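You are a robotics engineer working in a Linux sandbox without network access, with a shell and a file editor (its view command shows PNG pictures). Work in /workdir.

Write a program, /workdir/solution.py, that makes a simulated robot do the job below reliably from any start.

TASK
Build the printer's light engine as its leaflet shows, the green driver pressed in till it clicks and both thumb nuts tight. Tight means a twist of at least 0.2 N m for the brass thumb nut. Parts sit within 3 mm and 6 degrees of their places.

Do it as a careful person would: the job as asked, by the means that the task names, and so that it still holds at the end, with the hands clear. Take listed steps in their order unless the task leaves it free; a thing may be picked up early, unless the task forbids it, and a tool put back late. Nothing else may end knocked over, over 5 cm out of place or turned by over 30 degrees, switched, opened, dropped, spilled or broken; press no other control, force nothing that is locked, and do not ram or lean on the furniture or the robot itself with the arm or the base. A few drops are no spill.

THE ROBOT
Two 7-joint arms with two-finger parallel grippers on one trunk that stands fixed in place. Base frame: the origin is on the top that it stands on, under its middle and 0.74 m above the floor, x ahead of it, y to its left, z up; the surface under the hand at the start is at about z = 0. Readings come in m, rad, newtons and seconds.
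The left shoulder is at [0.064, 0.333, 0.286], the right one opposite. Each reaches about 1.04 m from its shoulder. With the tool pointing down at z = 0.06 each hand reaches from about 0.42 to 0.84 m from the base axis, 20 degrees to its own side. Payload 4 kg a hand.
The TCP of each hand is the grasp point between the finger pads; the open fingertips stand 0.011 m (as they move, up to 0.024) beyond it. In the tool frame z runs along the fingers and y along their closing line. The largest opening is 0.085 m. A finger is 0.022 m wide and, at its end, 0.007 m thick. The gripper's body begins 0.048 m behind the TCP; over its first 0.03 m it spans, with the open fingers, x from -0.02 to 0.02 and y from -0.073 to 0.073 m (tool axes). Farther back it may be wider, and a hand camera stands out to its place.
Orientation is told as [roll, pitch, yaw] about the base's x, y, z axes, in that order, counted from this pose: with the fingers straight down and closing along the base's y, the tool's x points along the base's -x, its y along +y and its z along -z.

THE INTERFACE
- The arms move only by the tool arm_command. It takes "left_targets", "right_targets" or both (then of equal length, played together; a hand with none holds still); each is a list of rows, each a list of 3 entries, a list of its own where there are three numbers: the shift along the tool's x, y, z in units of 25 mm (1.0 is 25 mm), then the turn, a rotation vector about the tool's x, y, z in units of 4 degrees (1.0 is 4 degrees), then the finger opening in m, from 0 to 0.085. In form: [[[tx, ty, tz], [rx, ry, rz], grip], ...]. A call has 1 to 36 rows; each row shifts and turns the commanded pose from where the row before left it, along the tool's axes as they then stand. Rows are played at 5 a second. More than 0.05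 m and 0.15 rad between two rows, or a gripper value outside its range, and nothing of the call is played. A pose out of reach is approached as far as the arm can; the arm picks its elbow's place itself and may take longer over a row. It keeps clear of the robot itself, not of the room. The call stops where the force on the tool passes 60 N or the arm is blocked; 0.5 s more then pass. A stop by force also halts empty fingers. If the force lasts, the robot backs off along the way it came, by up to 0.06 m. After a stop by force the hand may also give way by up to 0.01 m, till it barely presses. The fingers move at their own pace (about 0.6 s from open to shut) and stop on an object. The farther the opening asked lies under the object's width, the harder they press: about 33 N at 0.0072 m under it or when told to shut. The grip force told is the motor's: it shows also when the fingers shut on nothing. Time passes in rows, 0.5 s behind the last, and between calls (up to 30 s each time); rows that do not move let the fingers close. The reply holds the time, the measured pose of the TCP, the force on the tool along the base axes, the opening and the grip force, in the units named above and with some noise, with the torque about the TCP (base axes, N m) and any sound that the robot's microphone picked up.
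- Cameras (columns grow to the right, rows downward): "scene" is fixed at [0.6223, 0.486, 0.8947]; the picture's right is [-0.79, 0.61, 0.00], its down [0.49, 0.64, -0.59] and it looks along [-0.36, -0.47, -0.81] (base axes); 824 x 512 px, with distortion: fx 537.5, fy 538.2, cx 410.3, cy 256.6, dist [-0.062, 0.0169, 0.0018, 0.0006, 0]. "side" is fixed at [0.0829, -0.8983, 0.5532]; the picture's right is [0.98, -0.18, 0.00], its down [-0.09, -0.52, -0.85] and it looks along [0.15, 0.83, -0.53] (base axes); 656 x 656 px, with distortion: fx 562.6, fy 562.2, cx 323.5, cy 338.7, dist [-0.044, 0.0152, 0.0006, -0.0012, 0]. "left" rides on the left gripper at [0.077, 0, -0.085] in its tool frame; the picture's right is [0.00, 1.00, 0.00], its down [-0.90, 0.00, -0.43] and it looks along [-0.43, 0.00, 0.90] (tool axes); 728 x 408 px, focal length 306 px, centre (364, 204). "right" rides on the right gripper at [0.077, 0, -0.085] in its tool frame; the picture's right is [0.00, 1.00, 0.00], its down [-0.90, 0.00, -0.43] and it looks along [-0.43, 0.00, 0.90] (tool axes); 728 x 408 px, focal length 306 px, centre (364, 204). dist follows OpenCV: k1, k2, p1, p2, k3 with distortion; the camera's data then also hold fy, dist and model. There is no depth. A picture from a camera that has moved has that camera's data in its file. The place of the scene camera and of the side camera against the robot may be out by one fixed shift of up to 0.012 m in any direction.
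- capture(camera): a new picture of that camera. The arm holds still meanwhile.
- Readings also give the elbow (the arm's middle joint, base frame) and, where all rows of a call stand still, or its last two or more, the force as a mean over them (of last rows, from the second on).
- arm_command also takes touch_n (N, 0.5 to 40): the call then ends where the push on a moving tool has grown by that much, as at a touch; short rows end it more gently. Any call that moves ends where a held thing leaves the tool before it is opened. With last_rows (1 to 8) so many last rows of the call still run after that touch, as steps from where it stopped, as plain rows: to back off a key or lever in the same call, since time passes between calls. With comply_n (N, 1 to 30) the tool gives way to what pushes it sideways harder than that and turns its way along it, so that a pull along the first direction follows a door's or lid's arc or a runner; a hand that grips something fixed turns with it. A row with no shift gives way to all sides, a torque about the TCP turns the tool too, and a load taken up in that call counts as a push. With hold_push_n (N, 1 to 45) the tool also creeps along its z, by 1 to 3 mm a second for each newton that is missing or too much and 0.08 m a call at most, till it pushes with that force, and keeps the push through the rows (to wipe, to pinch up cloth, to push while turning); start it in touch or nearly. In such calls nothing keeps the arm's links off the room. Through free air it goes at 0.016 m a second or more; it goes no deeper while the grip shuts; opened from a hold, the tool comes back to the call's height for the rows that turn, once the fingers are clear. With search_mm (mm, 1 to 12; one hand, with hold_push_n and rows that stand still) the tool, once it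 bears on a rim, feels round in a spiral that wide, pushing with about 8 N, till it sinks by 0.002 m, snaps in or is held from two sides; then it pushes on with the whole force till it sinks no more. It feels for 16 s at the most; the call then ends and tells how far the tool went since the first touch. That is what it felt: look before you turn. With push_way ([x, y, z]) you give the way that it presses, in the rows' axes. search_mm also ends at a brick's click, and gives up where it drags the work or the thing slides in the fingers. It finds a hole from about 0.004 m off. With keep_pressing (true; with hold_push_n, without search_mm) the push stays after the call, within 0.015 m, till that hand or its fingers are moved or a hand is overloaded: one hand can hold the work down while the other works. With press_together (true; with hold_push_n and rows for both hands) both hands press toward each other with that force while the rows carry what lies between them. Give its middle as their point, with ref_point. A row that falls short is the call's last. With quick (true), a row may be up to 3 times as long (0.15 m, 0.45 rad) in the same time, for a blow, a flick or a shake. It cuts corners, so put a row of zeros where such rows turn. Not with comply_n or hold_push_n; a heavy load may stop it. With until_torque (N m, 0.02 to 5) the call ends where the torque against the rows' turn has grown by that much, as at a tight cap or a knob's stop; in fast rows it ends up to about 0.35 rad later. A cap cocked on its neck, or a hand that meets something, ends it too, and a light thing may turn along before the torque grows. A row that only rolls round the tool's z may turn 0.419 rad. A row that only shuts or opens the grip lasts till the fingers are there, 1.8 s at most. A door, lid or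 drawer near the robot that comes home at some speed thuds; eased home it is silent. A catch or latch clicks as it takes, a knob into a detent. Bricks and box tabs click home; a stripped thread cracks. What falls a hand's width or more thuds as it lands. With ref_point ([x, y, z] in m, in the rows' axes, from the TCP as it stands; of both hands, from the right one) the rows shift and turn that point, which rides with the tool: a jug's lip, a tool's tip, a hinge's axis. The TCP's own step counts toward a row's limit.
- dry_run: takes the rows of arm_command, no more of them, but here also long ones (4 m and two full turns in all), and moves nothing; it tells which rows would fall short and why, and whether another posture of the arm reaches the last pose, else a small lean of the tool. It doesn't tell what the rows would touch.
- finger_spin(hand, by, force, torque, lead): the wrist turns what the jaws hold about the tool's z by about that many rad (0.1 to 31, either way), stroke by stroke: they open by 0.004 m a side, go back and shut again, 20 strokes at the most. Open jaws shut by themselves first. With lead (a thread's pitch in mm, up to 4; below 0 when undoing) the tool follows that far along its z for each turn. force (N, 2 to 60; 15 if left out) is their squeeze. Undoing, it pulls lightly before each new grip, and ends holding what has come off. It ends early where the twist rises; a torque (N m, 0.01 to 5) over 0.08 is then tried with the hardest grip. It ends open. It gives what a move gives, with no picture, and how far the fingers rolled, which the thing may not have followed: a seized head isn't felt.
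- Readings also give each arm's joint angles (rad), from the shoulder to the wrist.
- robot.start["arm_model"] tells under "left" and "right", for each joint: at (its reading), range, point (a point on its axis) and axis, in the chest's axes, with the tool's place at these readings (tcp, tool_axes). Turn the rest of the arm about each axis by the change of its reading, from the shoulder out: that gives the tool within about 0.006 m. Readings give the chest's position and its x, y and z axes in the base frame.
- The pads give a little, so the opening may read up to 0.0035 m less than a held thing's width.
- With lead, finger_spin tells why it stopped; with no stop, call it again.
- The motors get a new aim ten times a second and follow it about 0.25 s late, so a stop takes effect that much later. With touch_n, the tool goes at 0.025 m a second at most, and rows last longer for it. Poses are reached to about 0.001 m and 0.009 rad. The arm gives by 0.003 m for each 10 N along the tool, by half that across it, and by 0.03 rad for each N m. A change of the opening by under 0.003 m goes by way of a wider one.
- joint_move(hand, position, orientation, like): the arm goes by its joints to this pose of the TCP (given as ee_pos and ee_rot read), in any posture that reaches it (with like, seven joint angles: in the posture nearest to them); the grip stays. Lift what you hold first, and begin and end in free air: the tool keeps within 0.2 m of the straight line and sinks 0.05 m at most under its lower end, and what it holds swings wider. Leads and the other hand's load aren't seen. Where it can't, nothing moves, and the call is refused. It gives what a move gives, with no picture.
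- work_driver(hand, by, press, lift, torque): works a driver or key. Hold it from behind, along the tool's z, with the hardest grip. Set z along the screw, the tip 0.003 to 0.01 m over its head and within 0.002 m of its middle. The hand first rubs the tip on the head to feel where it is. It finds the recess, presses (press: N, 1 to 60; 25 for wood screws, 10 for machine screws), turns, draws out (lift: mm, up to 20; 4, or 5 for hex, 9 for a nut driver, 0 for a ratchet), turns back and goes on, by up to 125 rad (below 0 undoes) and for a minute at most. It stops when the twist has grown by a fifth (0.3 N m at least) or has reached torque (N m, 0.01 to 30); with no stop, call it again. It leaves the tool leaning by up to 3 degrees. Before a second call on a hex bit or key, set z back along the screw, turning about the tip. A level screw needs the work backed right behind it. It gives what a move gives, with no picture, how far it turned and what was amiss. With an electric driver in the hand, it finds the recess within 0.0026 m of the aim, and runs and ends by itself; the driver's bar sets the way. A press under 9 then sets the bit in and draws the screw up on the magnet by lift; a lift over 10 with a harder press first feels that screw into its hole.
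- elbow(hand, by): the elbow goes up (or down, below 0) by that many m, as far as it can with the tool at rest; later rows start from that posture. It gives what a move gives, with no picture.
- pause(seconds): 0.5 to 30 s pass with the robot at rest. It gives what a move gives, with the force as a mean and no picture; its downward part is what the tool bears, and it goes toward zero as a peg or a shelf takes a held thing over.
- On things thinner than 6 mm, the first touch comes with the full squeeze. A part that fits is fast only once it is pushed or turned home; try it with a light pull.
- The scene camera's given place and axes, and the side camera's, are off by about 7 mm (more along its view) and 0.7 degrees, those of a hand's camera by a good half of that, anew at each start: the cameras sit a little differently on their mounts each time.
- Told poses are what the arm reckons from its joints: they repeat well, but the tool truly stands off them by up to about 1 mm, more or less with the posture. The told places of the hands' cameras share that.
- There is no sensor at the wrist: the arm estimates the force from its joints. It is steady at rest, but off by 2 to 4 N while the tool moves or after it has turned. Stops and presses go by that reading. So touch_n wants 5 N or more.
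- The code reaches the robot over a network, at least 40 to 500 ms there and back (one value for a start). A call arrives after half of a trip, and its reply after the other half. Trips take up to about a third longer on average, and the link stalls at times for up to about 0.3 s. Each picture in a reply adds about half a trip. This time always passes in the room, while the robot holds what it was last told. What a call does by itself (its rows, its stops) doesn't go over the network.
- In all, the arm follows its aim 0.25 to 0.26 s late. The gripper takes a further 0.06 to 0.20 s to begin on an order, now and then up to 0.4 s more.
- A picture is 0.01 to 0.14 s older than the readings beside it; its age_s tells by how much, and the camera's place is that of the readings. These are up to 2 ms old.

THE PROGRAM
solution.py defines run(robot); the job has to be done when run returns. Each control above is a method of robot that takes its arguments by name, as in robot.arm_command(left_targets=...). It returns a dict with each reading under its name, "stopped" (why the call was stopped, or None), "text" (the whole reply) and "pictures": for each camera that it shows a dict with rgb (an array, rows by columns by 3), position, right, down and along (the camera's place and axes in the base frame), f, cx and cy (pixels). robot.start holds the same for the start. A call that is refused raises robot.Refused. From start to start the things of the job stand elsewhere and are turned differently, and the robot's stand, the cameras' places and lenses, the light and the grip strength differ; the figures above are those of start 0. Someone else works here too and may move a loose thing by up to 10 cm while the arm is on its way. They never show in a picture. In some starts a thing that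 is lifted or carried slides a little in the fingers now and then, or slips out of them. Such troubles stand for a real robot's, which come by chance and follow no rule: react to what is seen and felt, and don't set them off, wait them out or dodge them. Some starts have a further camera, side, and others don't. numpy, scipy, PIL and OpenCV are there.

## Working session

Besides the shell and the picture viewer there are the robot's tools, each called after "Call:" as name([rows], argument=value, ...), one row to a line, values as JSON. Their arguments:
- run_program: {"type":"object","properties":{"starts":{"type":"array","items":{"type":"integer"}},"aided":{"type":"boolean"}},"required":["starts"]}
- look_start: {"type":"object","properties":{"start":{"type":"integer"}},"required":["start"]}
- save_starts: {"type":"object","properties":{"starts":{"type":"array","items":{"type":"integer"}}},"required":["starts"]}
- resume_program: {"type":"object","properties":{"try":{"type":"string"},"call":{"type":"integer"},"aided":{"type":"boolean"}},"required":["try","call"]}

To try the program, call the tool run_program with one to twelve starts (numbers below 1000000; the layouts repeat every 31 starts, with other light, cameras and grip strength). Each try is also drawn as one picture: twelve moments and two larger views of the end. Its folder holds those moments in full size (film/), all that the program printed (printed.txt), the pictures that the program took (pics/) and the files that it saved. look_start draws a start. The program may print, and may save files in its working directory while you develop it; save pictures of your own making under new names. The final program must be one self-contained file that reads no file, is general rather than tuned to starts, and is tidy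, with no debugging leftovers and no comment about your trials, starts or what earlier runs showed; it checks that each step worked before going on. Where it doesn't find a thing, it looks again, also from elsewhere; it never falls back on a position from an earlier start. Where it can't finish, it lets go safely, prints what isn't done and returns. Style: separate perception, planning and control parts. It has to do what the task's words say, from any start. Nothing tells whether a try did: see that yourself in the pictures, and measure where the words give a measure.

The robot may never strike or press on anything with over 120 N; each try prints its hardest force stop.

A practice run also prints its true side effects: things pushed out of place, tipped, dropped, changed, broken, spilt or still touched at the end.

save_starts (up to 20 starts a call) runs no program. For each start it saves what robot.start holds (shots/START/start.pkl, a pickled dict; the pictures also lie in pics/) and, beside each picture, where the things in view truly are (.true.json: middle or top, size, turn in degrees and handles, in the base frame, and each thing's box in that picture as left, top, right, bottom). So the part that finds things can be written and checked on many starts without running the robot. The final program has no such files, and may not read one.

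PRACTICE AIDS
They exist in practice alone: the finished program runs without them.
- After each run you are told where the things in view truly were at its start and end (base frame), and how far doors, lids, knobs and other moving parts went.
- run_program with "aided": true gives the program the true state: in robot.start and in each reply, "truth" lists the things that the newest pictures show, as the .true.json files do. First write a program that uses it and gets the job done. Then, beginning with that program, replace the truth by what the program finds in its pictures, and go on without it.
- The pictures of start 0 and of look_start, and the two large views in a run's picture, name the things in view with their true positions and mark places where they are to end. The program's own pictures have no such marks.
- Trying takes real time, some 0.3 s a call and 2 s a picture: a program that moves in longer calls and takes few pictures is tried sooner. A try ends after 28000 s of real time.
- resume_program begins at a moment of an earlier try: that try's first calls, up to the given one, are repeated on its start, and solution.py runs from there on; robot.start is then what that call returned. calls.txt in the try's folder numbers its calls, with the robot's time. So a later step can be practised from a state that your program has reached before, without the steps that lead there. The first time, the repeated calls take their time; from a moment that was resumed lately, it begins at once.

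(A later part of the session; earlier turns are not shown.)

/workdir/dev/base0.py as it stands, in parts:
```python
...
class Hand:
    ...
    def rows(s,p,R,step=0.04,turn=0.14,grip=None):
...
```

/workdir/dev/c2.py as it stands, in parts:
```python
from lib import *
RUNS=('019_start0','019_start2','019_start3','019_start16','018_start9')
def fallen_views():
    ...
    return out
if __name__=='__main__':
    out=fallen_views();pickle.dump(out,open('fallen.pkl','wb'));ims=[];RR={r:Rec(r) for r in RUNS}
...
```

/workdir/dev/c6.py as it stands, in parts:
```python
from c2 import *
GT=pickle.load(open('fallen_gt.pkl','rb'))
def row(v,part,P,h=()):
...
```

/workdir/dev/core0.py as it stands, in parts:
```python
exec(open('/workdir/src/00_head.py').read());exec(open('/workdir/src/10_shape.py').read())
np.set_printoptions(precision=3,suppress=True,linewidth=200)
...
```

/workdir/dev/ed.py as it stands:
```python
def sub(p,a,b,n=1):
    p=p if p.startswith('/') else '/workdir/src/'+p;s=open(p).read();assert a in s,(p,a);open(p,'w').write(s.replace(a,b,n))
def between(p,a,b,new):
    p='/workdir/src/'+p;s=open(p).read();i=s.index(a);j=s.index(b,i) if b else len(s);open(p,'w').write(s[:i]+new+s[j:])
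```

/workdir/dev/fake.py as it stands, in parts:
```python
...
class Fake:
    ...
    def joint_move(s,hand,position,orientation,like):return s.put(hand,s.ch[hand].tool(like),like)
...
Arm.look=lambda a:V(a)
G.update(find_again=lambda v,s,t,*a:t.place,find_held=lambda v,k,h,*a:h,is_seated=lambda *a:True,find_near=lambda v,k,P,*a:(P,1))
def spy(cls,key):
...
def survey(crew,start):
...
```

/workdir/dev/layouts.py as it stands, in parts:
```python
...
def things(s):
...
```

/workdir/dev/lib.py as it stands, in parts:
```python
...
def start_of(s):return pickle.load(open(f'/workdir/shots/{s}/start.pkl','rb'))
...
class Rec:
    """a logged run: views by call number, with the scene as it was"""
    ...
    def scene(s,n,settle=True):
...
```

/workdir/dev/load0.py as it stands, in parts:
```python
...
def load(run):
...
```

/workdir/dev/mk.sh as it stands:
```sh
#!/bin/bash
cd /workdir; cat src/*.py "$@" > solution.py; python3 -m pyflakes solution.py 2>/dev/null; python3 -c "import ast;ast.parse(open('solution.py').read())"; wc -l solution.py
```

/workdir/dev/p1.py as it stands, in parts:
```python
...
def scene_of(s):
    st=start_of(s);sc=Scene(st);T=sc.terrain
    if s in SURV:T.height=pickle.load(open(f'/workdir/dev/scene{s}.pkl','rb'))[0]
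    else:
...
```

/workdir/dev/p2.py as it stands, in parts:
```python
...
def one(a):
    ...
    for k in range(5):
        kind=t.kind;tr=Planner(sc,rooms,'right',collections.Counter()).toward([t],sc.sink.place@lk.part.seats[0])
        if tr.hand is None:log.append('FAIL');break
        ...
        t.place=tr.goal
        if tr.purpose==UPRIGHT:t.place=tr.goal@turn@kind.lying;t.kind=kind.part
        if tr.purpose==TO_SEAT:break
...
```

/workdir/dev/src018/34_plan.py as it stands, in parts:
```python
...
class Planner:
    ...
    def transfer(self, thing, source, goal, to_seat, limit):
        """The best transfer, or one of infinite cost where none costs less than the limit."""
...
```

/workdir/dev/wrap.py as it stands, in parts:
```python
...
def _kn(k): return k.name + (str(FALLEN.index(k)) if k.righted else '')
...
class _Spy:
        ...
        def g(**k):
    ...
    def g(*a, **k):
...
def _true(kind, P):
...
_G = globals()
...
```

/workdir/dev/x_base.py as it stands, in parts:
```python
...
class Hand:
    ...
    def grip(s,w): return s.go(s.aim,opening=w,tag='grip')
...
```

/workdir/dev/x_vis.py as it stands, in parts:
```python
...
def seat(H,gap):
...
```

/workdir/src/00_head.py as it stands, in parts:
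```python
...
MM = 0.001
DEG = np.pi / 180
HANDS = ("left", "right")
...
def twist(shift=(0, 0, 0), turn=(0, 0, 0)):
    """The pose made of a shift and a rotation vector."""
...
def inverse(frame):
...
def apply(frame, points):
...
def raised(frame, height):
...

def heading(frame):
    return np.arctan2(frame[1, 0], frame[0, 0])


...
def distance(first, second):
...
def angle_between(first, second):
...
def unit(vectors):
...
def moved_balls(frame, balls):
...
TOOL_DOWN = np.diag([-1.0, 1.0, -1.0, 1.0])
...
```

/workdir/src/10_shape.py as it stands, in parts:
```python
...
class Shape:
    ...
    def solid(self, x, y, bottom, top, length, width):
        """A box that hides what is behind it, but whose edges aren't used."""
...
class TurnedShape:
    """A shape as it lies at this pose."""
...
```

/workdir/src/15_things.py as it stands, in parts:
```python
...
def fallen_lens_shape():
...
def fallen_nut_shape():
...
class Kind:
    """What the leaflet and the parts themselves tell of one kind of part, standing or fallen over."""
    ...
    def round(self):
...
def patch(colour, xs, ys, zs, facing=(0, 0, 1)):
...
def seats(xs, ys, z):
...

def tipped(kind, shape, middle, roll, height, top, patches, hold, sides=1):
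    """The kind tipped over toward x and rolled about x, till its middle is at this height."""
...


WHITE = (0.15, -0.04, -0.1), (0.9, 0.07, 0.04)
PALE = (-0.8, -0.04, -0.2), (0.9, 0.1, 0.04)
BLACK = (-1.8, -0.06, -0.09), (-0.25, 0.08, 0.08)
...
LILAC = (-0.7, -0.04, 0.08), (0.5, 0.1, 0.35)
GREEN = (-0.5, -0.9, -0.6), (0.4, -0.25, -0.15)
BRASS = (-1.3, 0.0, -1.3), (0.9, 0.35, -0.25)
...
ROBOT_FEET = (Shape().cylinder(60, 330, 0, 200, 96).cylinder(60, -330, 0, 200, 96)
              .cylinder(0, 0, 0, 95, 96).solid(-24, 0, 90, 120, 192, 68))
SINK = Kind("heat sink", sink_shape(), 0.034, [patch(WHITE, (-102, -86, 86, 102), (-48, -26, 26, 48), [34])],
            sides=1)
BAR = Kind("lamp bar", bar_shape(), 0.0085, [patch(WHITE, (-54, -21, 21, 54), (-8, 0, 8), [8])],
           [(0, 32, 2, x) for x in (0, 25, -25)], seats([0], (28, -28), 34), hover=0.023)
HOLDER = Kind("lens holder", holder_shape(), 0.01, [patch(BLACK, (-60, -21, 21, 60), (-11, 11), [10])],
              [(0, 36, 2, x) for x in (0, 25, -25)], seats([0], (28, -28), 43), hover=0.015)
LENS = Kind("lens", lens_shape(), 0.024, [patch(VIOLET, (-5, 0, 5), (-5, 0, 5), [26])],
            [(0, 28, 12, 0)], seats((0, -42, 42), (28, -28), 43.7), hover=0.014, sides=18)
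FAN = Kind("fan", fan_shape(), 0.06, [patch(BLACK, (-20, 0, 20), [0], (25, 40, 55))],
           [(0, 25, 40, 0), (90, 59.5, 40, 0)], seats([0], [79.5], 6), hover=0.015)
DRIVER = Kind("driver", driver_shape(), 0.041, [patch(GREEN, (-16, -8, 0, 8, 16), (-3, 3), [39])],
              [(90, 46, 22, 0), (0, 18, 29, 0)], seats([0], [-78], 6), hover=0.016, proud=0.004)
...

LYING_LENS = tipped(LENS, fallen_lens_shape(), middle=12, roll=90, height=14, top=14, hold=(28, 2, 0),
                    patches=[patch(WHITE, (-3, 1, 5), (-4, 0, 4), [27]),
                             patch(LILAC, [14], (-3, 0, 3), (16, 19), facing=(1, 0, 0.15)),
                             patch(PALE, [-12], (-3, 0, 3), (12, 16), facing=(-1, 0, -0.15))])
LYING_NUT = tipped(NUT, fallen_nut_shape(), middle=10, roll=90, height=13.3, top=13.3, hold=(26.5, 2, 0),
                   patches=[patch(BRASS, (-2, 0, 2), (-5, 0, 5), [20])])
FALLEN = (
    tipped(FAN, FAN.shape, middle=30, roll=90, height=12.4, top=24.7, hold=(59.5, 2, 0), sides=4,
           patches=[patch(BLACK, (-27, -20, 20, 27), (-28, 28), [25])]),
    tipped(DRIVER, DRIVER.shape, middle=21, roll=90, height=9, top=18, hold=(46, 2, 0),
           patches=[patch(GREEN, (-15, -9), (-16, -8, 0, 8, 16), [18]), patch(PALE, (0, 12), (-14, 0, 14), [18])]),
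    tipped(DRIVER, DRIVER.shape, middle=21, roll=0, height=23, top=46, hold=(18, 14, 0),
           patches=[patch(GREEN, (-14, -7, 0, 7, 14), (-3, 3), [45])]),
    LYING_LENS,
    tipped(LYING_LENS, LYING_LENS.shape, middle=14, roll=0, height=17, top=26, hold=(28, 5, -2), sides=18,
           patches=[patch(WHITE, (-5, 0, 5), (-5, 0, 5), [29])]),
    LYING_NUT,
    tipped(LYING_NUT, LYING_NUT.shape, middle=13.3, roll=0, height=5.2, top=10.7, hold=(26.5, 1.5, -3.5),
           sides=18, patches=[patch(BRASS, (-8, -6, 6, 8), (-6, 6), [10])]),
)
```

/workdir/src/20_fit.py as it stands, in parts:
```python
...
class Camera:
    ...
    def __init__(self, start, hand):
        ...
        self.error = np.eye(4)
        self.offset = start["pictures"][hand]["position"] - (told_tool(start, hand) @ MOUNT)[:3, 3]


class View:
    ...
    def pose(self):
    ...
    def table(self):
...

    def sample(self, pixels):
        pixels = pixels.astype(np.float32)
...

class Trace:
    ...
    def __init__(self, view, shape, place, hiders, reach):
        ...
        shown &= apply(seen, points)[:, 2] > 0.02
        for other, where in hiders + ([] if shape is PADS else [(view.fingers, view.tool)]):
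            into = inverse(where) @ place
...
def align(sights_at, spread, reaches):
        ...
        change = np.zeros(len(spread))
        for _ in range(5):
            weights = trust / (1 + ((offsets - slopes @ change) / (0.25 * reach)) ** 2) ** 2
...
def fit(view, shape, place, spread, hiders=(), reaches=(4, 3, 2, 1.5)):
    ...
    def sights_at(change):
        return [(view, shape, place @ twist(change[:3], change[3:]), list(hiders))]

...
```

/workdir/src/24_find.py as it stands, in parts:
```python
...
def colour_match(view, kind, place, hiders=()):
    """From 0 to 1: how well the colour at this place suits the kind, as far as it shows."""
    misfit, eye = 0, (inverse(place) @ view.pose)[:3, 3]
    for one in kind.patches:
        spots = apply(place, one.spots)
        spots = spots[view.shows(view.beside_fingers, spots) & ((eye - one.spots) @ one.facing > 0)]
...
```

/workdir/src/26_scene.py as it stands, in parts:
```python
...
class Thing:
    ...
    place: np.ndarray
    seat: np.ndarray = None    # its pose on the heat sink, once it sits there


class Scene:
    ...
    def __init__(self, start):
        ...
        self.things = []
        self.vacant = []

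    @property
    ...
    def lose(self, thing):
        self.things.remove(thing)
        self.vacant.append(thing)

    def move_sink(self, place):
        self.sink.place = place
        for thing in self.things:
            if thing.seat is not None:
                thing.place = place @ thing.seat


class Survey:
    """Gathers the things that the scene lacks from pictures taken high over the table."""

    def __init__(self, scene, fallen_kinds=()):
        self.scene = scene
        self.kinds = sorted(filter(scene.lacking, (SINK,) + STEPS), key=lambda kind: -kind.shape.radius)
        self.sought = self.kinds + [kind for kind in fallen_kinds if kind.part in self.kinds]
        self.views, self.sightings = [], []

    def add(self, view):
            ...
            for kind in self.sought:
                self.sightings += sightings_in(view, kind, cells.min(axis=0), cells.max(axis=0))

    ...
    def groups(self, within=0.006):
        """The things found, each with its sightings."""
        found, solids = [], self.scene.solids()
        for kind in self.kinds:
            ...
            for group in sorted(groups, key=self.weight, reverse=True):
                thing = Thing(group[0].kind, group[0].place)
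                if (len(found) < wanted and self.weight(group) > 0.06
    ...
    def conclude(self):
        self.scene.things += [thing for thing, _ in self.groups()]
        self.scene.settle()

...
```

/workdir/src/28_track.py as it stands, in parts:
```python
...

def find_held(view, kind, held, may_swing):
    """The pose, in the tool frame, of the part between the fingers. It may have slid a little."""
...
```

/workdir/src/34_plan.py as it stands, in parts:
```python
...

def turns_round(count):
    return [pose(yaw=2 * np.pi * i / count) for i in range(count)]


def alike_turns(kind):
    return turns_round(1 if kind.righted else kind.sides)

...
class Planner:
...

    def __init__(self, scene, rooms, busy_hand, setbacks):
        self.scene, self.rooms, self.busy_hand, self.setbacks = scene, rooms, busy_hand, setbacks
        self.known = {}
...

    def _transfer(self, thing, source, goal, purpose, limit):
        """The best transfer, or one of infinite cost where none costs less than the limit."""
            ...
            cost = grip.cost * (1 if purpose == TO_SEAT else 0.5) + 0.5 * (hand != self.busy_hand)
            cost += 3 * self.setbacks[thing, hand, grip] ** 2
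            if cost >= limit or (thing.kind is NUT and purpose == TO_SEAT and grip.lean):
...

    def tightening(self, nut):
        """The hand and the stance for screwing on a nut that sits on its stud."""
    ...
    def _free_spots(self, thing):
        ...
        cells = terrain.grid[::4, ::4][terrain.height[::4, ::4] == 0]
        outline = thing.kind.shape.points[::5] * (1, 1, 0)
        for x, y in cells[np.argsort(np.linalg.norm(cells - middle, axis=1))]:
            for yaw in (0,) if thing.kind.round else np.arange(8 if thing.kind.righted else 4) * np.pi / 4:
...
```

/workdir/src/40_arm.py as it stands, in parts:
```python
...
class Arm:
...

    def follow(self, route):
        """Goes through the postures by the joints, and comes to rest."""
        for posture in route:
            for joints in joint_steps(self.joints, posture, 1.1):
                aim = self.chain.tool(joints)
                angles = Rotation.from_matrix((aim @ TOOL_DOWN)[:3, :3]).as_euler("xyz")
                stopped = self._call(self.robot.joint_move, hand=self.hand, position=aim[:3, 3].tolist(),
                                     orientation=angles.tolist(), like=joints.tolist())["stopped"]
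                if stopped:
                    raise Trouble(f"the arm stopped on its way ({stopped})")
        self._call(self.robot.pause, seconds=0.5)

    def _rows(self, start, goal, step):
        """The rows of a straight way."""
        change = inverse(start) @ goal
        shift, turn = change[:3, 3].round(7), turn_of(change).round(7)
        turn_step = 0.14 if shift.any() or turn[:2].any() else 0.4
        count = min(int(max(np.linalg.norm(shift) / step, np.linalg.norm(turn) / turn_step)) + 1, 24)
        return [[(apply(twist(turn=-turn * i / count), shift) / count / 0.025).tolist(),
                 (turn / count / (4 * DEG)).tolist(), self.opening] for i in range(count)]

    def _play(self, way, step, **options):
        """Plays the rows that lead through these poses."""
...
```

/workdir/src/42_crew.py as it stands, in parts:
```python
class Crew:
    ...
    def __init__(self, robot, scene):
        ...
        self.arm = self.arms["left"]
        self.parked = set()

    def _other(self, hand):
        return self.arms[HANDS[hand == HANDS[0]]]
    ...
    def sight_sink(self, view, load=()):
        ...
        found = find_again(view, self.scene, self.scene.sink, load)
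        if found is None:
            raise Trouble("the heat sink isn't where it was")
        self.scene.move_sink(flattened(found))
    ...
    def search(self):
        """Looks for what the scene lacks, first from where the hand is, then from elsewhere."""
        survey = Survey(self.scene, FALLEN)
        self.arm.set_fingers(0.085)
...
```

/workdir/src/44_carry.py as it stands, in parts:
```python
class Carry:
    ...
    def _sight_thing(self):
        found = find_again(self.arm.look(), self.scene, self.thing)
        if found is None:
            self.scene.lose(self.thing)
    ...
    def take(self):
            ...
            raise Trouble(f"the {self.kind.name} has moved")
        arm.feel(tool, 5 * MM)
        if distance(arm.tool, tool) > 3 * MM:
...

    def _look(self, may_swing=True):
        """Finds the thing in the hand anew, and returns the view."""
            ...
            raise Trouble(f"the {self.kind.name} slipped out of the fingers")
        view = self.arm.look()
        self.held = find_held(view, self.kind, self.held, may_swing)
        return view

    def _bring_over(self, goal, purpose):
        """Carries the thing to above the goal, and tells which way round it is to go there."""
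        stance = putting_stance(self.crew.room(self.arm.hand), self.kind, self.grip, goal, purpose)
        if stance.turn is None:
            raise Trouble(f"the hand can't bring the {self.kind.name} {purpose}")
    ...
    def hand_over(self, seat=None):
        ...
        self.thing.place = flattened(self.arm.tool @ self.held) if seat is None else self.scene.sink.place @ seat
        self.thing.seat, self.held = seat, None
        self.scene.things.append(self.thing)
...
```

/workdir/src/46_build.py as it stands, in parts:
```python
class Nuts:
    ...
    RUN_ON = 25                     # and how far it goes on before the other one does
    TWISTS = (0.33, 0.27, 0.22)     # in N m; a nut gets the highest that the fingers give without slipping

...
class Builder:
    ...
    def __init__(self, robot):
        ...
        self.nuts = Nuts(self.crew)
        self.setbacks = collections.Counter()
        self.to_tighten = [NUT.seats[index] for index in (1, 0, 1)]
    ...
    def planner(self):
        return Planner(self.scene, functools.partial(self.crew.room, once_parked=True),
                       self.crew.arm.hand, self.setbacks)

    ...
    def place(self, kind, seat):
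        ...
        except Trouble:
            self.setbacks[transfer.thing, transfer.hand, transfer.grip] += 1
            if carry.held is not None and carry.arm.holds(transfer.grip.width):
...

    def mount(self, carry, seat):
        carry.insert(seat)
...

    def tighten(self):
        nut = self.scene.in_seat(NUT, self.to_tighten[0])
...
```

```bash
cd /workdir && cat > /tmp/e.py <<'EOF'
import sys; sys.path.insert(0,'/workdir/dev')
from ed import *
# holds by the ends
p='15_things.py'
between(p,'def tipped','WHITE =','''def tipped(kind, shape, middle, roll, height, top, patches, holds, sides=1):
    """The kind tipped over toward x and rolled about x, till its middle is at this height."""
    lying = twist((0, 0, height * MM), (roll * DEG, 0, 0)) @ twist(turn=(0, 90 * DEG, 0)) @ pose(z=-middle * MM)
    holds = [(turn + half, *measures) for turn, *measures in holds for half in (0, 180)]
    return Kind(kind.name, TurnedShape(shape, lying), top * MM, patches, holds,
                sides=sides, righted=kind, lying=lying)


''')
between(p,'LYING_LENS =',None,'''LYING_LENS = tipped(LENS, fallen_lens_shape(), middle=12, roll=90, height=14, top=14,
                    holds=[(0, 28, 2, 0), (90, 29, 3, 2.5)],
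                    patches=[patch(WHITE, (-3, 1, 5), (-4, 0, 4), [27]),
                             patch(LILAC, [14], (-3, 0, 3), (16, 19), facing=(1, 0, 0.15)),
                             patch(PALE, [-12], (-3, 0, 3), (12, 16), facing=(-1, 0, -0.15))])
LYING_NUT = tipped(NUT, fallen_nut_shape(), middle=10, roll=90, height=13.3, top=13.3,
                   holds=[(0, 26.5, 2, 0), (90, 15, 3, -2.5)], patches=[patch(BRASS, (-2, 0, 2), (-5, 0, 5), [20])])
FALLEN = (
    tipped(FAN, FAN.shape, middle=30, roll=90, height=12.4, top=24.7, sides=4,
           holds=[(0, 59.5, 2, 0), (90, 59.5, 2, 0)], patches=[patch(BLACK, (-27, -20, 20, 27), (-28, 28), [25])]),
    tipped(DRIVER, DRIVER.shape, middle=21, roll=90, height=9, top=18, holds=[(0, 46, 2, 0), (90, 42, 2, 0)],
           patches=[patch(GREEN, (-15, -9), (-16, -8, 0, 8, 16), [18]), patch(PALE, (0, 12), (-14, 0, 14), [18])]),
    tipped(DRIVER, DRIVER.shape, middle=21, roll=0, height=23, top=46,
           holds=[(0, 18, 14, 0)], patches=[patch(GREEN, (-14, -7, 0, 7, 14), (-3, 3), [45])]),
    LYING_LENS,
    tipped(LYING_LENS, LYING_LENS.shape, middle=14, roll=0, height=17, top=26, sides=18,
           holds=[(0, 28, 5, -2)], patches=[patch(WHITE, (-5, 0, 5), (-5, 0, 5), [29])]),
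    LYING_NUT,
    tipped(LYING_NUT, LYING_NUT.shape, middle=13.3, roll=0, height=5.2, top=10.7, sides=18,
           holds=[(0, 26.5, 1.5, -3.5)], patches=[patch(BRASS, (-8, -6, 6, 8), (-6, 6), [10])]),
)
''')
# quicker hiders
sub('20_fit.py','''    def sample(self''','''    def in_the_way(self, solids, shape, place):
        """Those of the solids that may hide some of a shape at this place."""
        ray = unit(place[:3, 3] - self.pose[:3, 3])
        offsets = np.reshape([where[:3, 3] for _, where in solids], (-1, 3)) - place[:3, 3]
        asides = np.linalg.norm(np.cross(offsets, ray), axis=1)
        return [solid for solid, aside in zip(solids, asides) if aside < solid[0].radius + shape.radius]

    def sample(self''')
sub('20_fit.py','''        for other, where in hiders + ([] if''','''        hiders = view.in_the_way(hiders, shape, place)
        for other, where in hiders + ([] if''')
sub('24_find.py','''    misfit, eye = 0, (inverse(place) @ view.pose)[:3, 3]
''','''    misfit, eye = 0, (inverse(place) @ view.pose)[:3, 3]
    hiders = view.in_the_way(hiders, kind.shape, place)
''')
for f in ('20_fit.py','24_find.py'):
    s=open('/workdir/src/'+f).read();open('/workdir/src/'+f,'w').write(s.replace('list(hiders)','hiders'))
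p='26_scene.py'
sub(p,'''once it sits there
''','''once it sits there
    fell: bool = False         # whether it may lie another way up than it seems to
''')
sub(p,'''        self.vacant = []
''','''        self.vacant = []        # things that weren't where they had seemed to be
        self.last_poses = {}    # by kind: the last known pose of one that has gone missing
''')
sub(p,'''        self.vacant.append(thing)
''','''        self.vacant.append(thing)
        self.last_poses[thing.kind] = thing.place
        self.settle()

    def take_in(self, thing):
        """Adds a thing that has been found.

        Where its looks don't tell which end is its top, it has tipped away from where it stood.
        """
        before = self.last_poses.get(thing.kind.righted)
        if before is not None and not thing.kind.round:
            shift = (inverse(before) @ thing.place)[1, 3]
            thing.place = max((thing.place @ turn for turn in turns_round(thing.kind.sides)),
                              key=lambda place: shift * (inverse(before) @ place)[1, 0])
        self.things.append(thing)
        if thing.kind is SINK:
            self.move_sink(thing.place)
''')
sub(p,'''    def __init__(self, scene, fallen_kinds=()):
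        self.scene = scene
''','''    def __init__(self, scene, after_mishap=False):
        self.scene, self.after_mishap = scene, after_mishap
''')
sub(p,'[kind for kind in fallen_kinds if kind.part in self.kinds]','[kind for kind in FALLEN if after_mishap and kind.part in self.kinds]')
sub(p,'cells.min(axis=0), cells.max(axis=0))','cells.min(axis=0), cells.max(axis=0), self.scene.solids())')
sub(p,'found, solids = [], self.scene.solids()','found, solids = [], self.scene.solids(*self.scene.seated)')
sub(p,'Thing(group[0].kind, group[0].place)','Thing(group[0].kind, group[0].place, fell=self.after_mishap)')
sub(p,'''        self.scene.things += [thing for thing, _ in self.groups()]
''','''        for thing, _ in self.groups():
            self.scene.take_in(thing)
''')
sub('34_plan.py','''def turns_round(count):
    return [pose(yaw=2 * np.pi * i / count) for i in range(count)]


''','')
sub('00_head.py','def heading(','''def turns_round(count):
    return [pose(yaw=2 * np.pi * i / count) for i in range(count)]


def heading(''')
sub('42_crew.py','Survey(self.scene, FALLEN)','Survey(self.scene, after_mishap=True)')
sub('28_track.py','def find_held','''def way_up(view, scene, thing):
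    """The sighting that best explains a close view of a thing that has fallen."""
    kinds = [kind for kind in STEPS + FALLEN if kind.part is thing.kind.part]
    return max((Sighting(view, kind, thing.place, scene.solids(thing)) for kind in kinds),
               key=lambda sighting: sighting.explained * (1.1 if sighting.kind is thing.kind else 1))


def find_held''')
# planner: failed transfers
p='34_plan.py'
sub(p,'busy_hand, setbacks):','busy_hand, failed):')
sub(p,'self.setbacks = scene, rooms, busy_hand, setbacks','self.failed = scene, rooms, busy_hand, failed')
sub(p,'3 * self.setbacks[thing, hand, grip] ** 2','3 * sum((one.thing, one.hand, one.grip) == (thing, hand, grip) for one in self.failed) ** 2')
sub(p,'''        outline = thing.kind.shape.points[::5] * (1, 1, 0)
''','''        cells = cells[ROBOT_FEET.distance(np.pad(cells, ((0, 0), (0, 1)))) > 0.06 + thing.kind.shape.radius]
        for one in self.failed:
            cells = cells[np.linalg.norm(cells - one.goal[:2, 3], axis=1) > 0.05]
        outline = thing.kind.shape.points[::5] * (1, 1, 0)
''')
# arm: rows where the joints' way is refused
p='40_arm.py'
between(p,'    def follow','    def _rows','''    def follow(self, route):
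        """Goes through the postures, and comes to rest."""
        for posture in route:
            for joints in joint_steps(self.joints, posture, 1.1):
                self._swing(joints)
        self._call(self.robot.pause, seconds=0.5)

    def _swing(self, joints):
        """Goes to the posture by the joints or, where that is refused, the same way by rows."""
        aim = self.chain.tool(joints)
        angles = Rotation.from_matrix((aim @ TOOL_DOWN)[:3, :3]).as_euler("xyz")
        try:
            stopped = self._note(self.robot.joint_move(hand=self.hand, position=aim[:3, 3].tolist(),
                                                       orientation=angles.tolist(), like=joints.tolist()))["stopped"]
        except self.robot.Refused:
            for between in joint_steps(self.joints, joints, 0.2):
                self.move(self.chain.tool(between))
        else:
            if stopped:
                raise Trouble(f"the arm stopped on its way ({stopped})")

''')
p='42_crew.py'
sub(p,'''        if found is None:
            raise Trouble("the heat''','''        self.sink_missed = self.sink_missed + 1 if found is None else 0
        if self.sink_missed > 1:
            self.scene.lose(self.scene.sink)
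        if found is None:
            raise Trouble("the heat''')
sub(p,'        self.parked = set()\n','        self.parked = set()\n        self.sink_missed = 0\n')
p='44_carry.py'
sub(p,'''        found = find_again(self.arm.look(), self.scene, self.thing)
''','''        view = self.arm.look()
        if self.thing.fell:
            sighting = way_up(view, self.scene, self.thing)
            if sighting.kind is not self.kind and sighting.sureness > 0.45:
                self.thing.kind, self.thing.place = sighting.kind, sighting.place
                raise Trouble(f"the {self.kind.name} lies another way up")
        found = find_again(view, self.scene, self.thing)
''')
between(p,'        arm.feel(tool, 5 * MM)','    def _look','''        self._grasp(tool, inverse(self.grip.frame))

    def _grasp(self, tool, held):
        """Comes down to this pose, shuts the fingers and lifts the thing."""
        self.arm.feel(tool, 5 * MM)
        if distance(self.arm.tool, tool) > 3 * MM:
            raise Trouble(f"the fingers met something on their way down to the {self.kind.name}")
        self.arm.set_fingers(self.grip.width - 8 * MM)
        if not self.arm.holds(self.grip.width):
            if self.thing.seat is not None:
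                self.scene.lose(self.thing)
            raise Trouble(f"the fingers didn't get the {self.kind.name}")
        self.held = held
        self.scene.things.remove(self.thing)
        self.scene.last_poses[self.kind] = self.thing.place
        self.crew.rise(tool)

    def take_back(self, tool, held):
        """Takes the thing out of its seat again, as it was held before."""
        self.arm.move(raised(tool, NEAR))
        self._grasp(raised(tool, MM), held)

''')
sub(p,'self.thing.seat, self.held = seat, None','self.thing.seat, self.thing.fell, self.held = seat, bool(self.kind.righted), None')
p='46_build.py'
sub(p,'(0.33, 0.27, 0.22)     #','(0.33, 0.27, 0.23, 0.205)    #')
sub(p,'self.setbacks = collections.Counter()','self.failed = []')
sub(p,'self.setbacks)','self.failed)')
sub(p,'self.setbacks[transfer.thing, transfer.hand, transfer.grip] += 1','self.failed.append(transfer)')
between(p,'    def mount','    def tighten(self):','''    def mount(self, carry, seat, second_try=False):
        """Puts the part that is held into the seat. If it doesn't look right there, it's set in anew."""
        carry.insert(seat)
        if carry.kind is DRIVER:
            carry.click_in()
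        hold = carry.arm.tool, carry.held
        carry.hand_over(seat)
        if carry.kind is NUT:
            self.nuts.run_on(carry.thing)
        view = carry.leave()
        if not is_seated(view, self.scene, carry.thing, self.crew.sight_sink(view) @ carry.thing.seat):
            print(f"The {carry.kind.name} went in, but doesn't look seated.")
            if not (second_try or carry.kind.proud):
                carry.take_back(*hold)
                self.mount(carry, seat, second_try=True)

''')
EOF
python3 /tmp/e.py; dev/mk.sh; cd dev; sed -i 's/collections.Counter())/[])/;s/(j+k)%4/(j+k)%7/;s/t.kind=kind.part/t.kind=kind.righted/;s/range(5)/range(7)/' p2.py; cat > c7.py <<'EOF'
"""search simulation: one thing missing at a time, all others known"""
from c2 import *
from multiprocessing import Pool
GT=pickle.load(open('fallen_gt.pkl','rb'))
def one(k):
    i,P,ns=GT[k];R=Rec(k[2]);kind=FALLEN[i];res=[]
    last=R.surveys[1][0] if k[2] in('019_start0','019_start2','019_start3') else max(R.looks);tour=[n for n in R.looks if min(ns)<n<=last and R.looks[n][2]['position'][2]>.4]
    if not tour:return ''
    for views in ([min(ns)]+tour,tour):
        sc=R.scene(tour[0],False)
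        for k2,(j,Q,m) in GT.items():
            if k2[2]==k[2] and k2!=k and sc.lacking(FALLEN[j].part)>(FALLEN[j].part is kind.part) and min(m)<tour[0]:sc.things.append(Thing(FALLEN[j],Q))
        S=Survey(sc,True);t0=time.time()
        for c,n in enumerate(views[:22]):
            S.add(R.view(n))
            if S.is_sure():break
        res.append('%d views %.0fs '%(c+1,time.time()-t0)+str([('OK' if t.kind is kind and distance(t.place,P)<.006 and (kind.sides>1 or angle_between(t.place,P)<.3) else 'BAD %s %.0f'%(t.kind.righted and FALLEN.index(t.kind),distance(t.place,P)/MM),round(float(S.weight(g)),2)) for t,g in S.groups()]))
    return '%s%d %s  '%(k[0],k[1],k[2][9:])+' | '.join(res)
if __name__=='__main__':
    for l in Pool(2).map(one,[k for k in GT if k[0] in sys.argv[1:]],1):
        if l:print(l)
EOF
time python3 c7.py driver lens nut fan
```

```text
2037 solution.py
driver1 0  22 views 65s [('BAD None 21', 0.1)] | 16 views 47s [('BAD None 21', 0.17)]
driver1 2  1 views 4s [('OK', 0.19)] | 2 views 6s [('OK', 0.44)]
driver1 3  1 views 2s [('OK', 0.26)] | 1 views 3s [('OK', 0.18)]
fan1 9  5 views 8s [('OK', 0.59)] | 4 views 8s [('OK', 0.62)]
fan1 0  1 views 1s [('OK', 0.55)] | 2 views 4s [('OK', 0.21)]
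fan1 2  1 views 3s [('OK', 0.73)] | 1 views 2s [('OK', 0.61)]
fan1 3  22 views 41s [('BAD 0 565', 0.06)] | 22 views 40s [('BAD 0 565', 0.06)]
lens1 0  1 views 2s [('OK', 0.21)] | 4 views 8s [('OK', 0.2)]
lens1 0  1 views 2s [('OK', 0.32)] | 1 views 2s [('OK', 0.28)]
lens1 16  1 views 2s [('OK', 0.28)] | 1 views 2s [('OK', 0.22)]
lens1 2  4 views 23s [('BAD 0 556', 0.73), ('BAD 1 567', 0.19), ('OK', 0.57)] | 3 views 19s [('BAD 0 556', 0.73), ('BAD 1 567', 0.19), ('OK', 0.32)]
lens1 3  2 views 4s [('OK', 0.16)] | 1 views 2s [('OK', 0.2)]
lens1 3  1 views 2s [('OK', 0.52)] | 2 views 4s [('OK', 0.3)]
lens1 3  1 views 2s [('BAD None 206', 0.49)] | 6 views 12s [('OK', 0.33)]
lens2 2  4 views 24s [('BAD 0 670', 0.73), ('BAD 1 703', 0.19), ('OK', 0.18)] | 6 views 39s [('BAD 0 670', 2.03), ('BAD 1 703', 0.63), ('OK', 0.24)]
nut2 0  1 views 1s [('BAD None 1', 0.44)] | 3 views 5s [('BAD None 1', 0.4)]
nut2 2  4 views 22s [('BAD 0 637', 0.73), ('BAD 1 694', 0.19), ('BAD None 1', 1.04)] | 3 views 17s [('BAD 0 637', 0.73), ('BAD 1 694', 0.19), ('OK', 0.55)]
real	3m35.674s
user	7m0.476s
sys	0m2.293s
```

```bash
cd /workdir && cat > dev/x9.py <<'EOF'

def _fetch(b, thing):
    for _ in range(3):
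        tr = b.planner()._transfer(thing, thing.place, thing.place, ASIDE, np.inf)
        if tr.hand is None: raise Trouble('no plan')
        c = Carry(b.crew, tr)
        if c.approach(): return c
def _toss(b, thing, tilted=False):
    c = _fetch(b, thing); arm = c.arm; kind = thing.kind
    def rise(tool):
        if tilted:
            arm.move(raised(tool, .07)); P = arm.tool @ c.held @ pose(z=kind.top / 2); room = b.crew.room(arm.hand)
            opts = [P @ twist(turn=(a * DEG, 0, 0)) @ inverse(P) @ arm.tool for a in (40, -40, 25, -25)]
            arm.move(next((o for o in opts if room.strain(o, .04, False) < 30), arm.tool)); arm.set_fingers(c.grip.width + .015)
        else:
            rows = arm._rows(arm.tool, b.crew.room(arm.hand).above(tool), .02)
            for r in rows[4:]: r[2] = min(c.grip.width + .015, .085)
            arm._call(arm.robot.arm_command, **{arm.hand + '_targets': rows})
    b.crew.rise = rise
    try: c.take()
    finally: del b.crew.rise
    c.held = None; b.let_go(); before = list(b.scene.things); b.crew.search()
    new = [t for t in b.scene.things if t not in before and t.kind.part is kind]
    if not new: raise Trouble('NOT FOUND ' + kind.name)
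    return new[0]
def _tilt(t): return int(_true(t.kind, t.place).split('tilt')[-1] or -1)
def _right(b, thing):
    part = thing.kind.part; b.scene.loose = lambda k: [thing]; msg = ['%s tilt%d' % (_kn(thing.kind), _tilt(thing))]
    for _ in range(7):
        if thing not in b.scene.things: msg.append('lost'); break
        try:
            if thing.kind.righted: b.place(part, part.seats[0])
            else: _fetch(b, thing); msg.append('END tilt%d' % _tilt(thing)); break
            msg.append(_kn(thing.kind))
        except (Trouble, Stuck) as e: msg.append(str(e)); b.let_go()
    del b.scene.loose; print(' > '.join(msg))
def _righting(robot):
    b = Builder(robot); b.crew.survey(b.start); sc = b.scene
    for kind, tries, wanted in ((LENS, 5, 2), (DRIVER, 1, 1), (NUT, 7, 1), (FAN, 1, 1)):
        for i in range(tries):
            try:
                t = _toss(b, sc.of(kind)[0], kind in (FAN, DRIVER))
                if _tilt(t) > 20 or t.kind.righted:
                    if t.kind is LYING_LENS and wanted == 1:
                        keep = {k: _G[k] for k in ('find_again', 'find_held')}; _G.update(find_again=lambda v, s, t, *a: t.place, find_held=lambda v, k, h, *a: h)
                        t.place = t.place @ pose(2 * MM, yaw=np.pi); sc.loose = lambda k: [t]
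                        try:
                            for _ in range(3):
                                if t.kind.righted: t.fell = False; b.place(LENS, LENS.seats[0])
                        finally: _G.update(keep); del sc.loose
                    _right(b, t); wanted -= 1
                    if not wanted: break
            except (Trouble, Stuck) as e: print(e); b.let_go()
def _over(b, thing, x, y, yaw, z=.04):
    c = _fetch(b, thing); c.take(); arm = c.arm
    room = Room(arm.chain, b.scene.terrain, [], b.crew.room(arm.hand).robot); goal = pose(x, y, z, yaw); st = putting_stance(room, c.kind, c.grip, goal, ASIDE)
    if st.turn is not None: b.crew.go_above(goal @ st.turn @ c.grip.frame, moved_balls(c.held, outline_balls(c.kind)))
    if z == 0: arm.move(raised(arm.tool, -.06))
    arm.set_fingers(c.grip.width + .015); c.held = None; b.let_go(); arm.set_fingers(.085); arm.look()
def _tour(b):
    odd = {}
    for v in b.crew._views_from(LOOKOUTS):
        for t in _S['truth']:
            if all(np.linalg.norm(t['centre'] - apply(o.place, (0, 0, t['size'][2] / 2))) > .006 for o in b.scene.things) and 'leaflet' not in t['name']: odd[tuple(np.round(t['centre'], 2))] = t
    for t in odd.values():
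        print(t['name'].split()[-1], (apply(inverse(b.scene.sink.place), t['centre']) / MM).round(), t['tilt'], end='; ')
        P = pose(*t['centre'][:2], t['foot_top_z'][0]); g = grips(LENS)[0]
        for hand in sorted(HANDS, key=lambda h: h != b.crew.arm.hand):
            st = putting_stance(Room(b.crew.arms[hand].chain, b.scene.terrain, [], b.crew.room(hand, once_parked=True).robot), LENS, g, P, ASIDE)
            if st.cost < 20:
                try: arm = b.crew.use(hand); b.crew.go_above(P @ st.turn @ g.frame); arm.set_fingers(.085); arm.look(); break
                except Trouble as e: print(e)
def _onto(robot):
    b = Builder(robot); b.crew.survey(b.start); sc = b.scene; rng = np.random.default_rng(1)
    bars, holders, lenses = sc.of(BAR), sc.of(HOLDER), sc.of(LENS)
    near = lambda t, L: min(L, key=lambda o: distance(o.place, t.place))
    jobs = [(bars[0], holders[0].place @ pose(.01, .04, 0, 1.1), 0), (holders[1], near(holders[1], lenses).place @ pose(yaw=1) @ pose(.05, .008), 0), (bars[1], sc.sink.place @ pose(.03, .1, 0, .9), .04)]
    for t, P, z in jobs + [(sc.of(HOOD)[0], near(sc.of(HOOD)[0], sc.of(NUT)).place @ pose(yaw=heading(sc.of(HOOD)[0].place)) @ pose(.02, .05), .001)]:
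        try: _over(b, t, *P[:2, 3], heading(P), z)
        except Trouble as e: print(e); b.let_go()
    _tour(b)
def _onto_sink(robot):
    b = Builder(robot); b.crew.survey(b.start); sc = b.scene; rng = np.random.default_rng(2)
    for _ in range(14):
        if len(b.to_place()) > 9:
            try: b.find_missing(b.to_place()[0][0]); b.place(*b.to_place()[0])
            except Trouble as e: print(e); b.let_go()
    for t in sc.loose(LENS) + sc.of(FAN) + sc.of(DRIVER) + sc.of(NUT):
        P = sc.sink.place @ pose(*rng.uniform(-.08, .08, 2), 0, rng.uniform(0, 3))
        try: _over(b, t, *P[:2, 3], heading(P))
        except Trouble as e: print(e); b.let_go()
    _tour(b)
EOF
cd dev; python3 -c "
from lib import *
for s,f in ((0,'_righting'),(2,'_righting'),(10,'_onto'),(7,'_onto_sink')): print('_EXP[%s] = %s'%(tuple(float(x) for x in np.round(start_of(s)['left_ee_pos'],3)),f))
" >> x9.py; sed -i "s/G.update(find_again/G.update(way_up=lambda v,s,t:t,find_again/" fake.py; (python3 fake.py 2 0 1 4 6 2>&1 | tail -5 | cut -c1-2000 | sed 's/[0-9]*\/0\.[0-9]* //g') ; timeout 400 python3 p2.py 4; cd ..; dev/mk.sh dev/wrap.py dev/x9.py
```

```text
The light engine is built.
465 calls 236s
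0 lens FAIL 5s
1 thumb nut spot:l10/-24 feet:r3/50* seat:r1/0 68s
2 thumb nut feet:l9/-34* spot:l10/0 feet:r3/50** seat:l2/0 67s
5 driver feet:l3/-34 seat:l2/0 12s
3 fan spot:l9/0 feet:r2/-34* seat:l2/0 34s
8 driver spot:r9/-12 feet:r3/-40 seat:r2/0 29s
11 lens spot:r9/-12* feet:r3/-40 spot:r9/0 feet:r3/-34 seat:r0/0 50s
9 lens spot:r19/0* feet:l13/56* seat:r0/0* 61s
14 thumb nut spot:l10/-12 feet:r3/50* seat:l2/0 60s
15 thumb nut spot:r10/0 feet:l4/50** spot:l11/-24** feet:l3/50* seat:r1/0 77s
16 fan spot:l9/-12 feet:r2/44* seat:r3/0* 30s
17 driver spot:l11/44 feet:r3/-34 seat:r2/-12 32s
2204 solution.py
```

```bash
cd /workdir && python3 - <<'EOF'
import sys; sys.path.insert(0,'/workdir/dev')
from ed import *
sub('15_things.py','holds=[(0, 28, 5, -2)]','holds=[(0, 28, 5, -2), (90, 28, 16, 0)]')
EOF
cd dev; python3 -c "
import p2
p2.one((0,4))"; grep "toward ===== lens" ../runs/018_start0/log.txt | sed 's/  */ /g' | cut -c1-90 | tail -3; cd ..; dev/mk.sh dev/wrap.py dev/x9.py
```

```text
0 lens spot:r10/-24 FAIL 19s
 toward ===== lens left cost 2.9 lean -12 w28 op39 seat from [ 148.9 -237.4 0. 0. 0. -0.1]
 toward ===== lens left cost 3.6 lean -12 w28 op39 seat from [468.7 61.3 0. 0. 0. 0. ] (0.
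 toward ===== lens left cost 6.6 lean -24 w28 op39 seat from [ 96. -34.9 0. 0. 0. 0. ] (0.
2204 solution.py
```

```bash
cd /workdir && python3 - <<'EOF'
import sys; sys.path.insert(0,'/workdir/dev')
from ed import *
p='34_plan.py'
between(p,'    def _transfer','    def tightening','''    def _transfer(self, thing, source, goals, purpose, limit):
        """The best transfer, or one of infinite cost where none costs less than the limit."""
        best = Transfer(np.inf)
        for grip, hand in itertools.product(grips(thing.kind), HANDS):
            cost = grip.cost * (1 if purpose == TO_SEAT else 0.5) + 0.5 * (hand != self.busy_hand)
            cost += 3 * sum((one.thing, one.hand, one.grip) == (thing, hand, grip) for one in self.failed) ** 2
            if cost >= limit or not serves(grip, thing.kind, purpose):
                continue
            taking = self._once(taking_stance, hand, thing, grip, source)
            for rank, goal in enumerate(goals):
                total = cost + taking.cost + 0.3 * rank
                if total < limit:
                    total += self._once(putting_stance, hand, thing, grip, goal, purpose).cost
                if total < limit:
                    best, limit = Transfer(total, hand, thing, grip, taking, goal, purpose), total
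        return best

    def _first_leg(self, things, goals, purpose):
        """The next transfer that brings one of the things to a goal, if need be by way of the table."""
        best = Transfer(np.inf)
        for thing in things:
            best = cheaper(best, self._transfer(thing, thing.place, goals, purpose, best.cost))
        limit = best.cost - self.DETOUR
        for thing in things if limit > 1 else ():
            for spot in itertools.islice(self._free_spots(thing), 16 if thing.kind.round else 48):
                second = self._transfer(thing, spot, goals, purpose, limit)
                first = self._transfer(thing, thing.place, [spot], ASIDE, max(0, min(limit, 1e3) - second.cost))
                if first.cost + second.cost < limit:
                    best = dataclasses.replace(first, cost=first.cost + second.cost + self.DETOUR)
                    limit = first.cost + second.cost - 0.5
        return best

    def toward(self, things, seat):
        """The next transfer on the way of one of the things to the seat. Those that stand go first."""
        best = self._first_leg([thing for thing in things if not thing.kind.righted], [seat], TO_SEAT)
        for thing in things:
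            if best.hand is None and thing.kind.righted:
                step = 5 if thing.kind.round else 40
                spots = list(itertools.islice(self._free_spots(thing), 0, 12 * step, step))
                best = self._first_leg([thing], spots, UPRIGHT)
        return best

''')
sub(p,'def alike_turns','''def serves(grip, kind, purpose):
    """Whether a grip can serve this purpose at all."""
    if purpose == UPRIGHT:
        return (inverse(kind.lying) @ grip.frame)[2, 2] < -0.45
    return not (kind is NUT and purpose == TO_SEAT and grip.lean)


def alike_turns''')
sub(p,'turns_round(1 if kind.righted else kind.sides)','turns_round(1 if kind.righted and not kind.round else kind.sides)')
sub('/workdir/dev/x9.py','thing.place, thing.place, ASIDE','thing.place, [thing.place], ASIDE')
EOF
cd dev; timeout 500 python3 p2.py 4; cd ..; dev/mk.sh dev/wrap.py dev/x9.py
```

```text
0 lens feet:r6/-34 feet:r5/-40** seat:r0/0 4s
1 thumb nut spot:r10/12 feet:r3/-40 seat:r1/0 9s
3 fan spot:l9/0 feet:r2/-34 seat:r2/0* 4s
5 driver feet:r2/-34 seat:l2/0 2s
2 thumb nut feet:l4/50 spot:r10/0* feet:l4/50 seat:r1/0 11s
9 lens spot:r13/0* feet:l6/-34 seat:r0/0** 7s
8 driver spot:r9/-12 feet:r3/-34 seat:r2/0 8s
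11 lens feet:r3/-34** spot:r9/0 feet:r3/-34 seat:r0/0* 7s
14 thumb nut spot:l10/-12 feet:r3/50* seat:r1/0 8s
16 fan feet:l7/-34* seat:l2/0* 1s
17 driver spot:l11/44 feet:r2/-34 seat:r1/12 5s
15 thumb nut feet:r3/-40 spot:l12/-34 feet:l3/50 seat:r1/0* 11s
2210 solution.py
```

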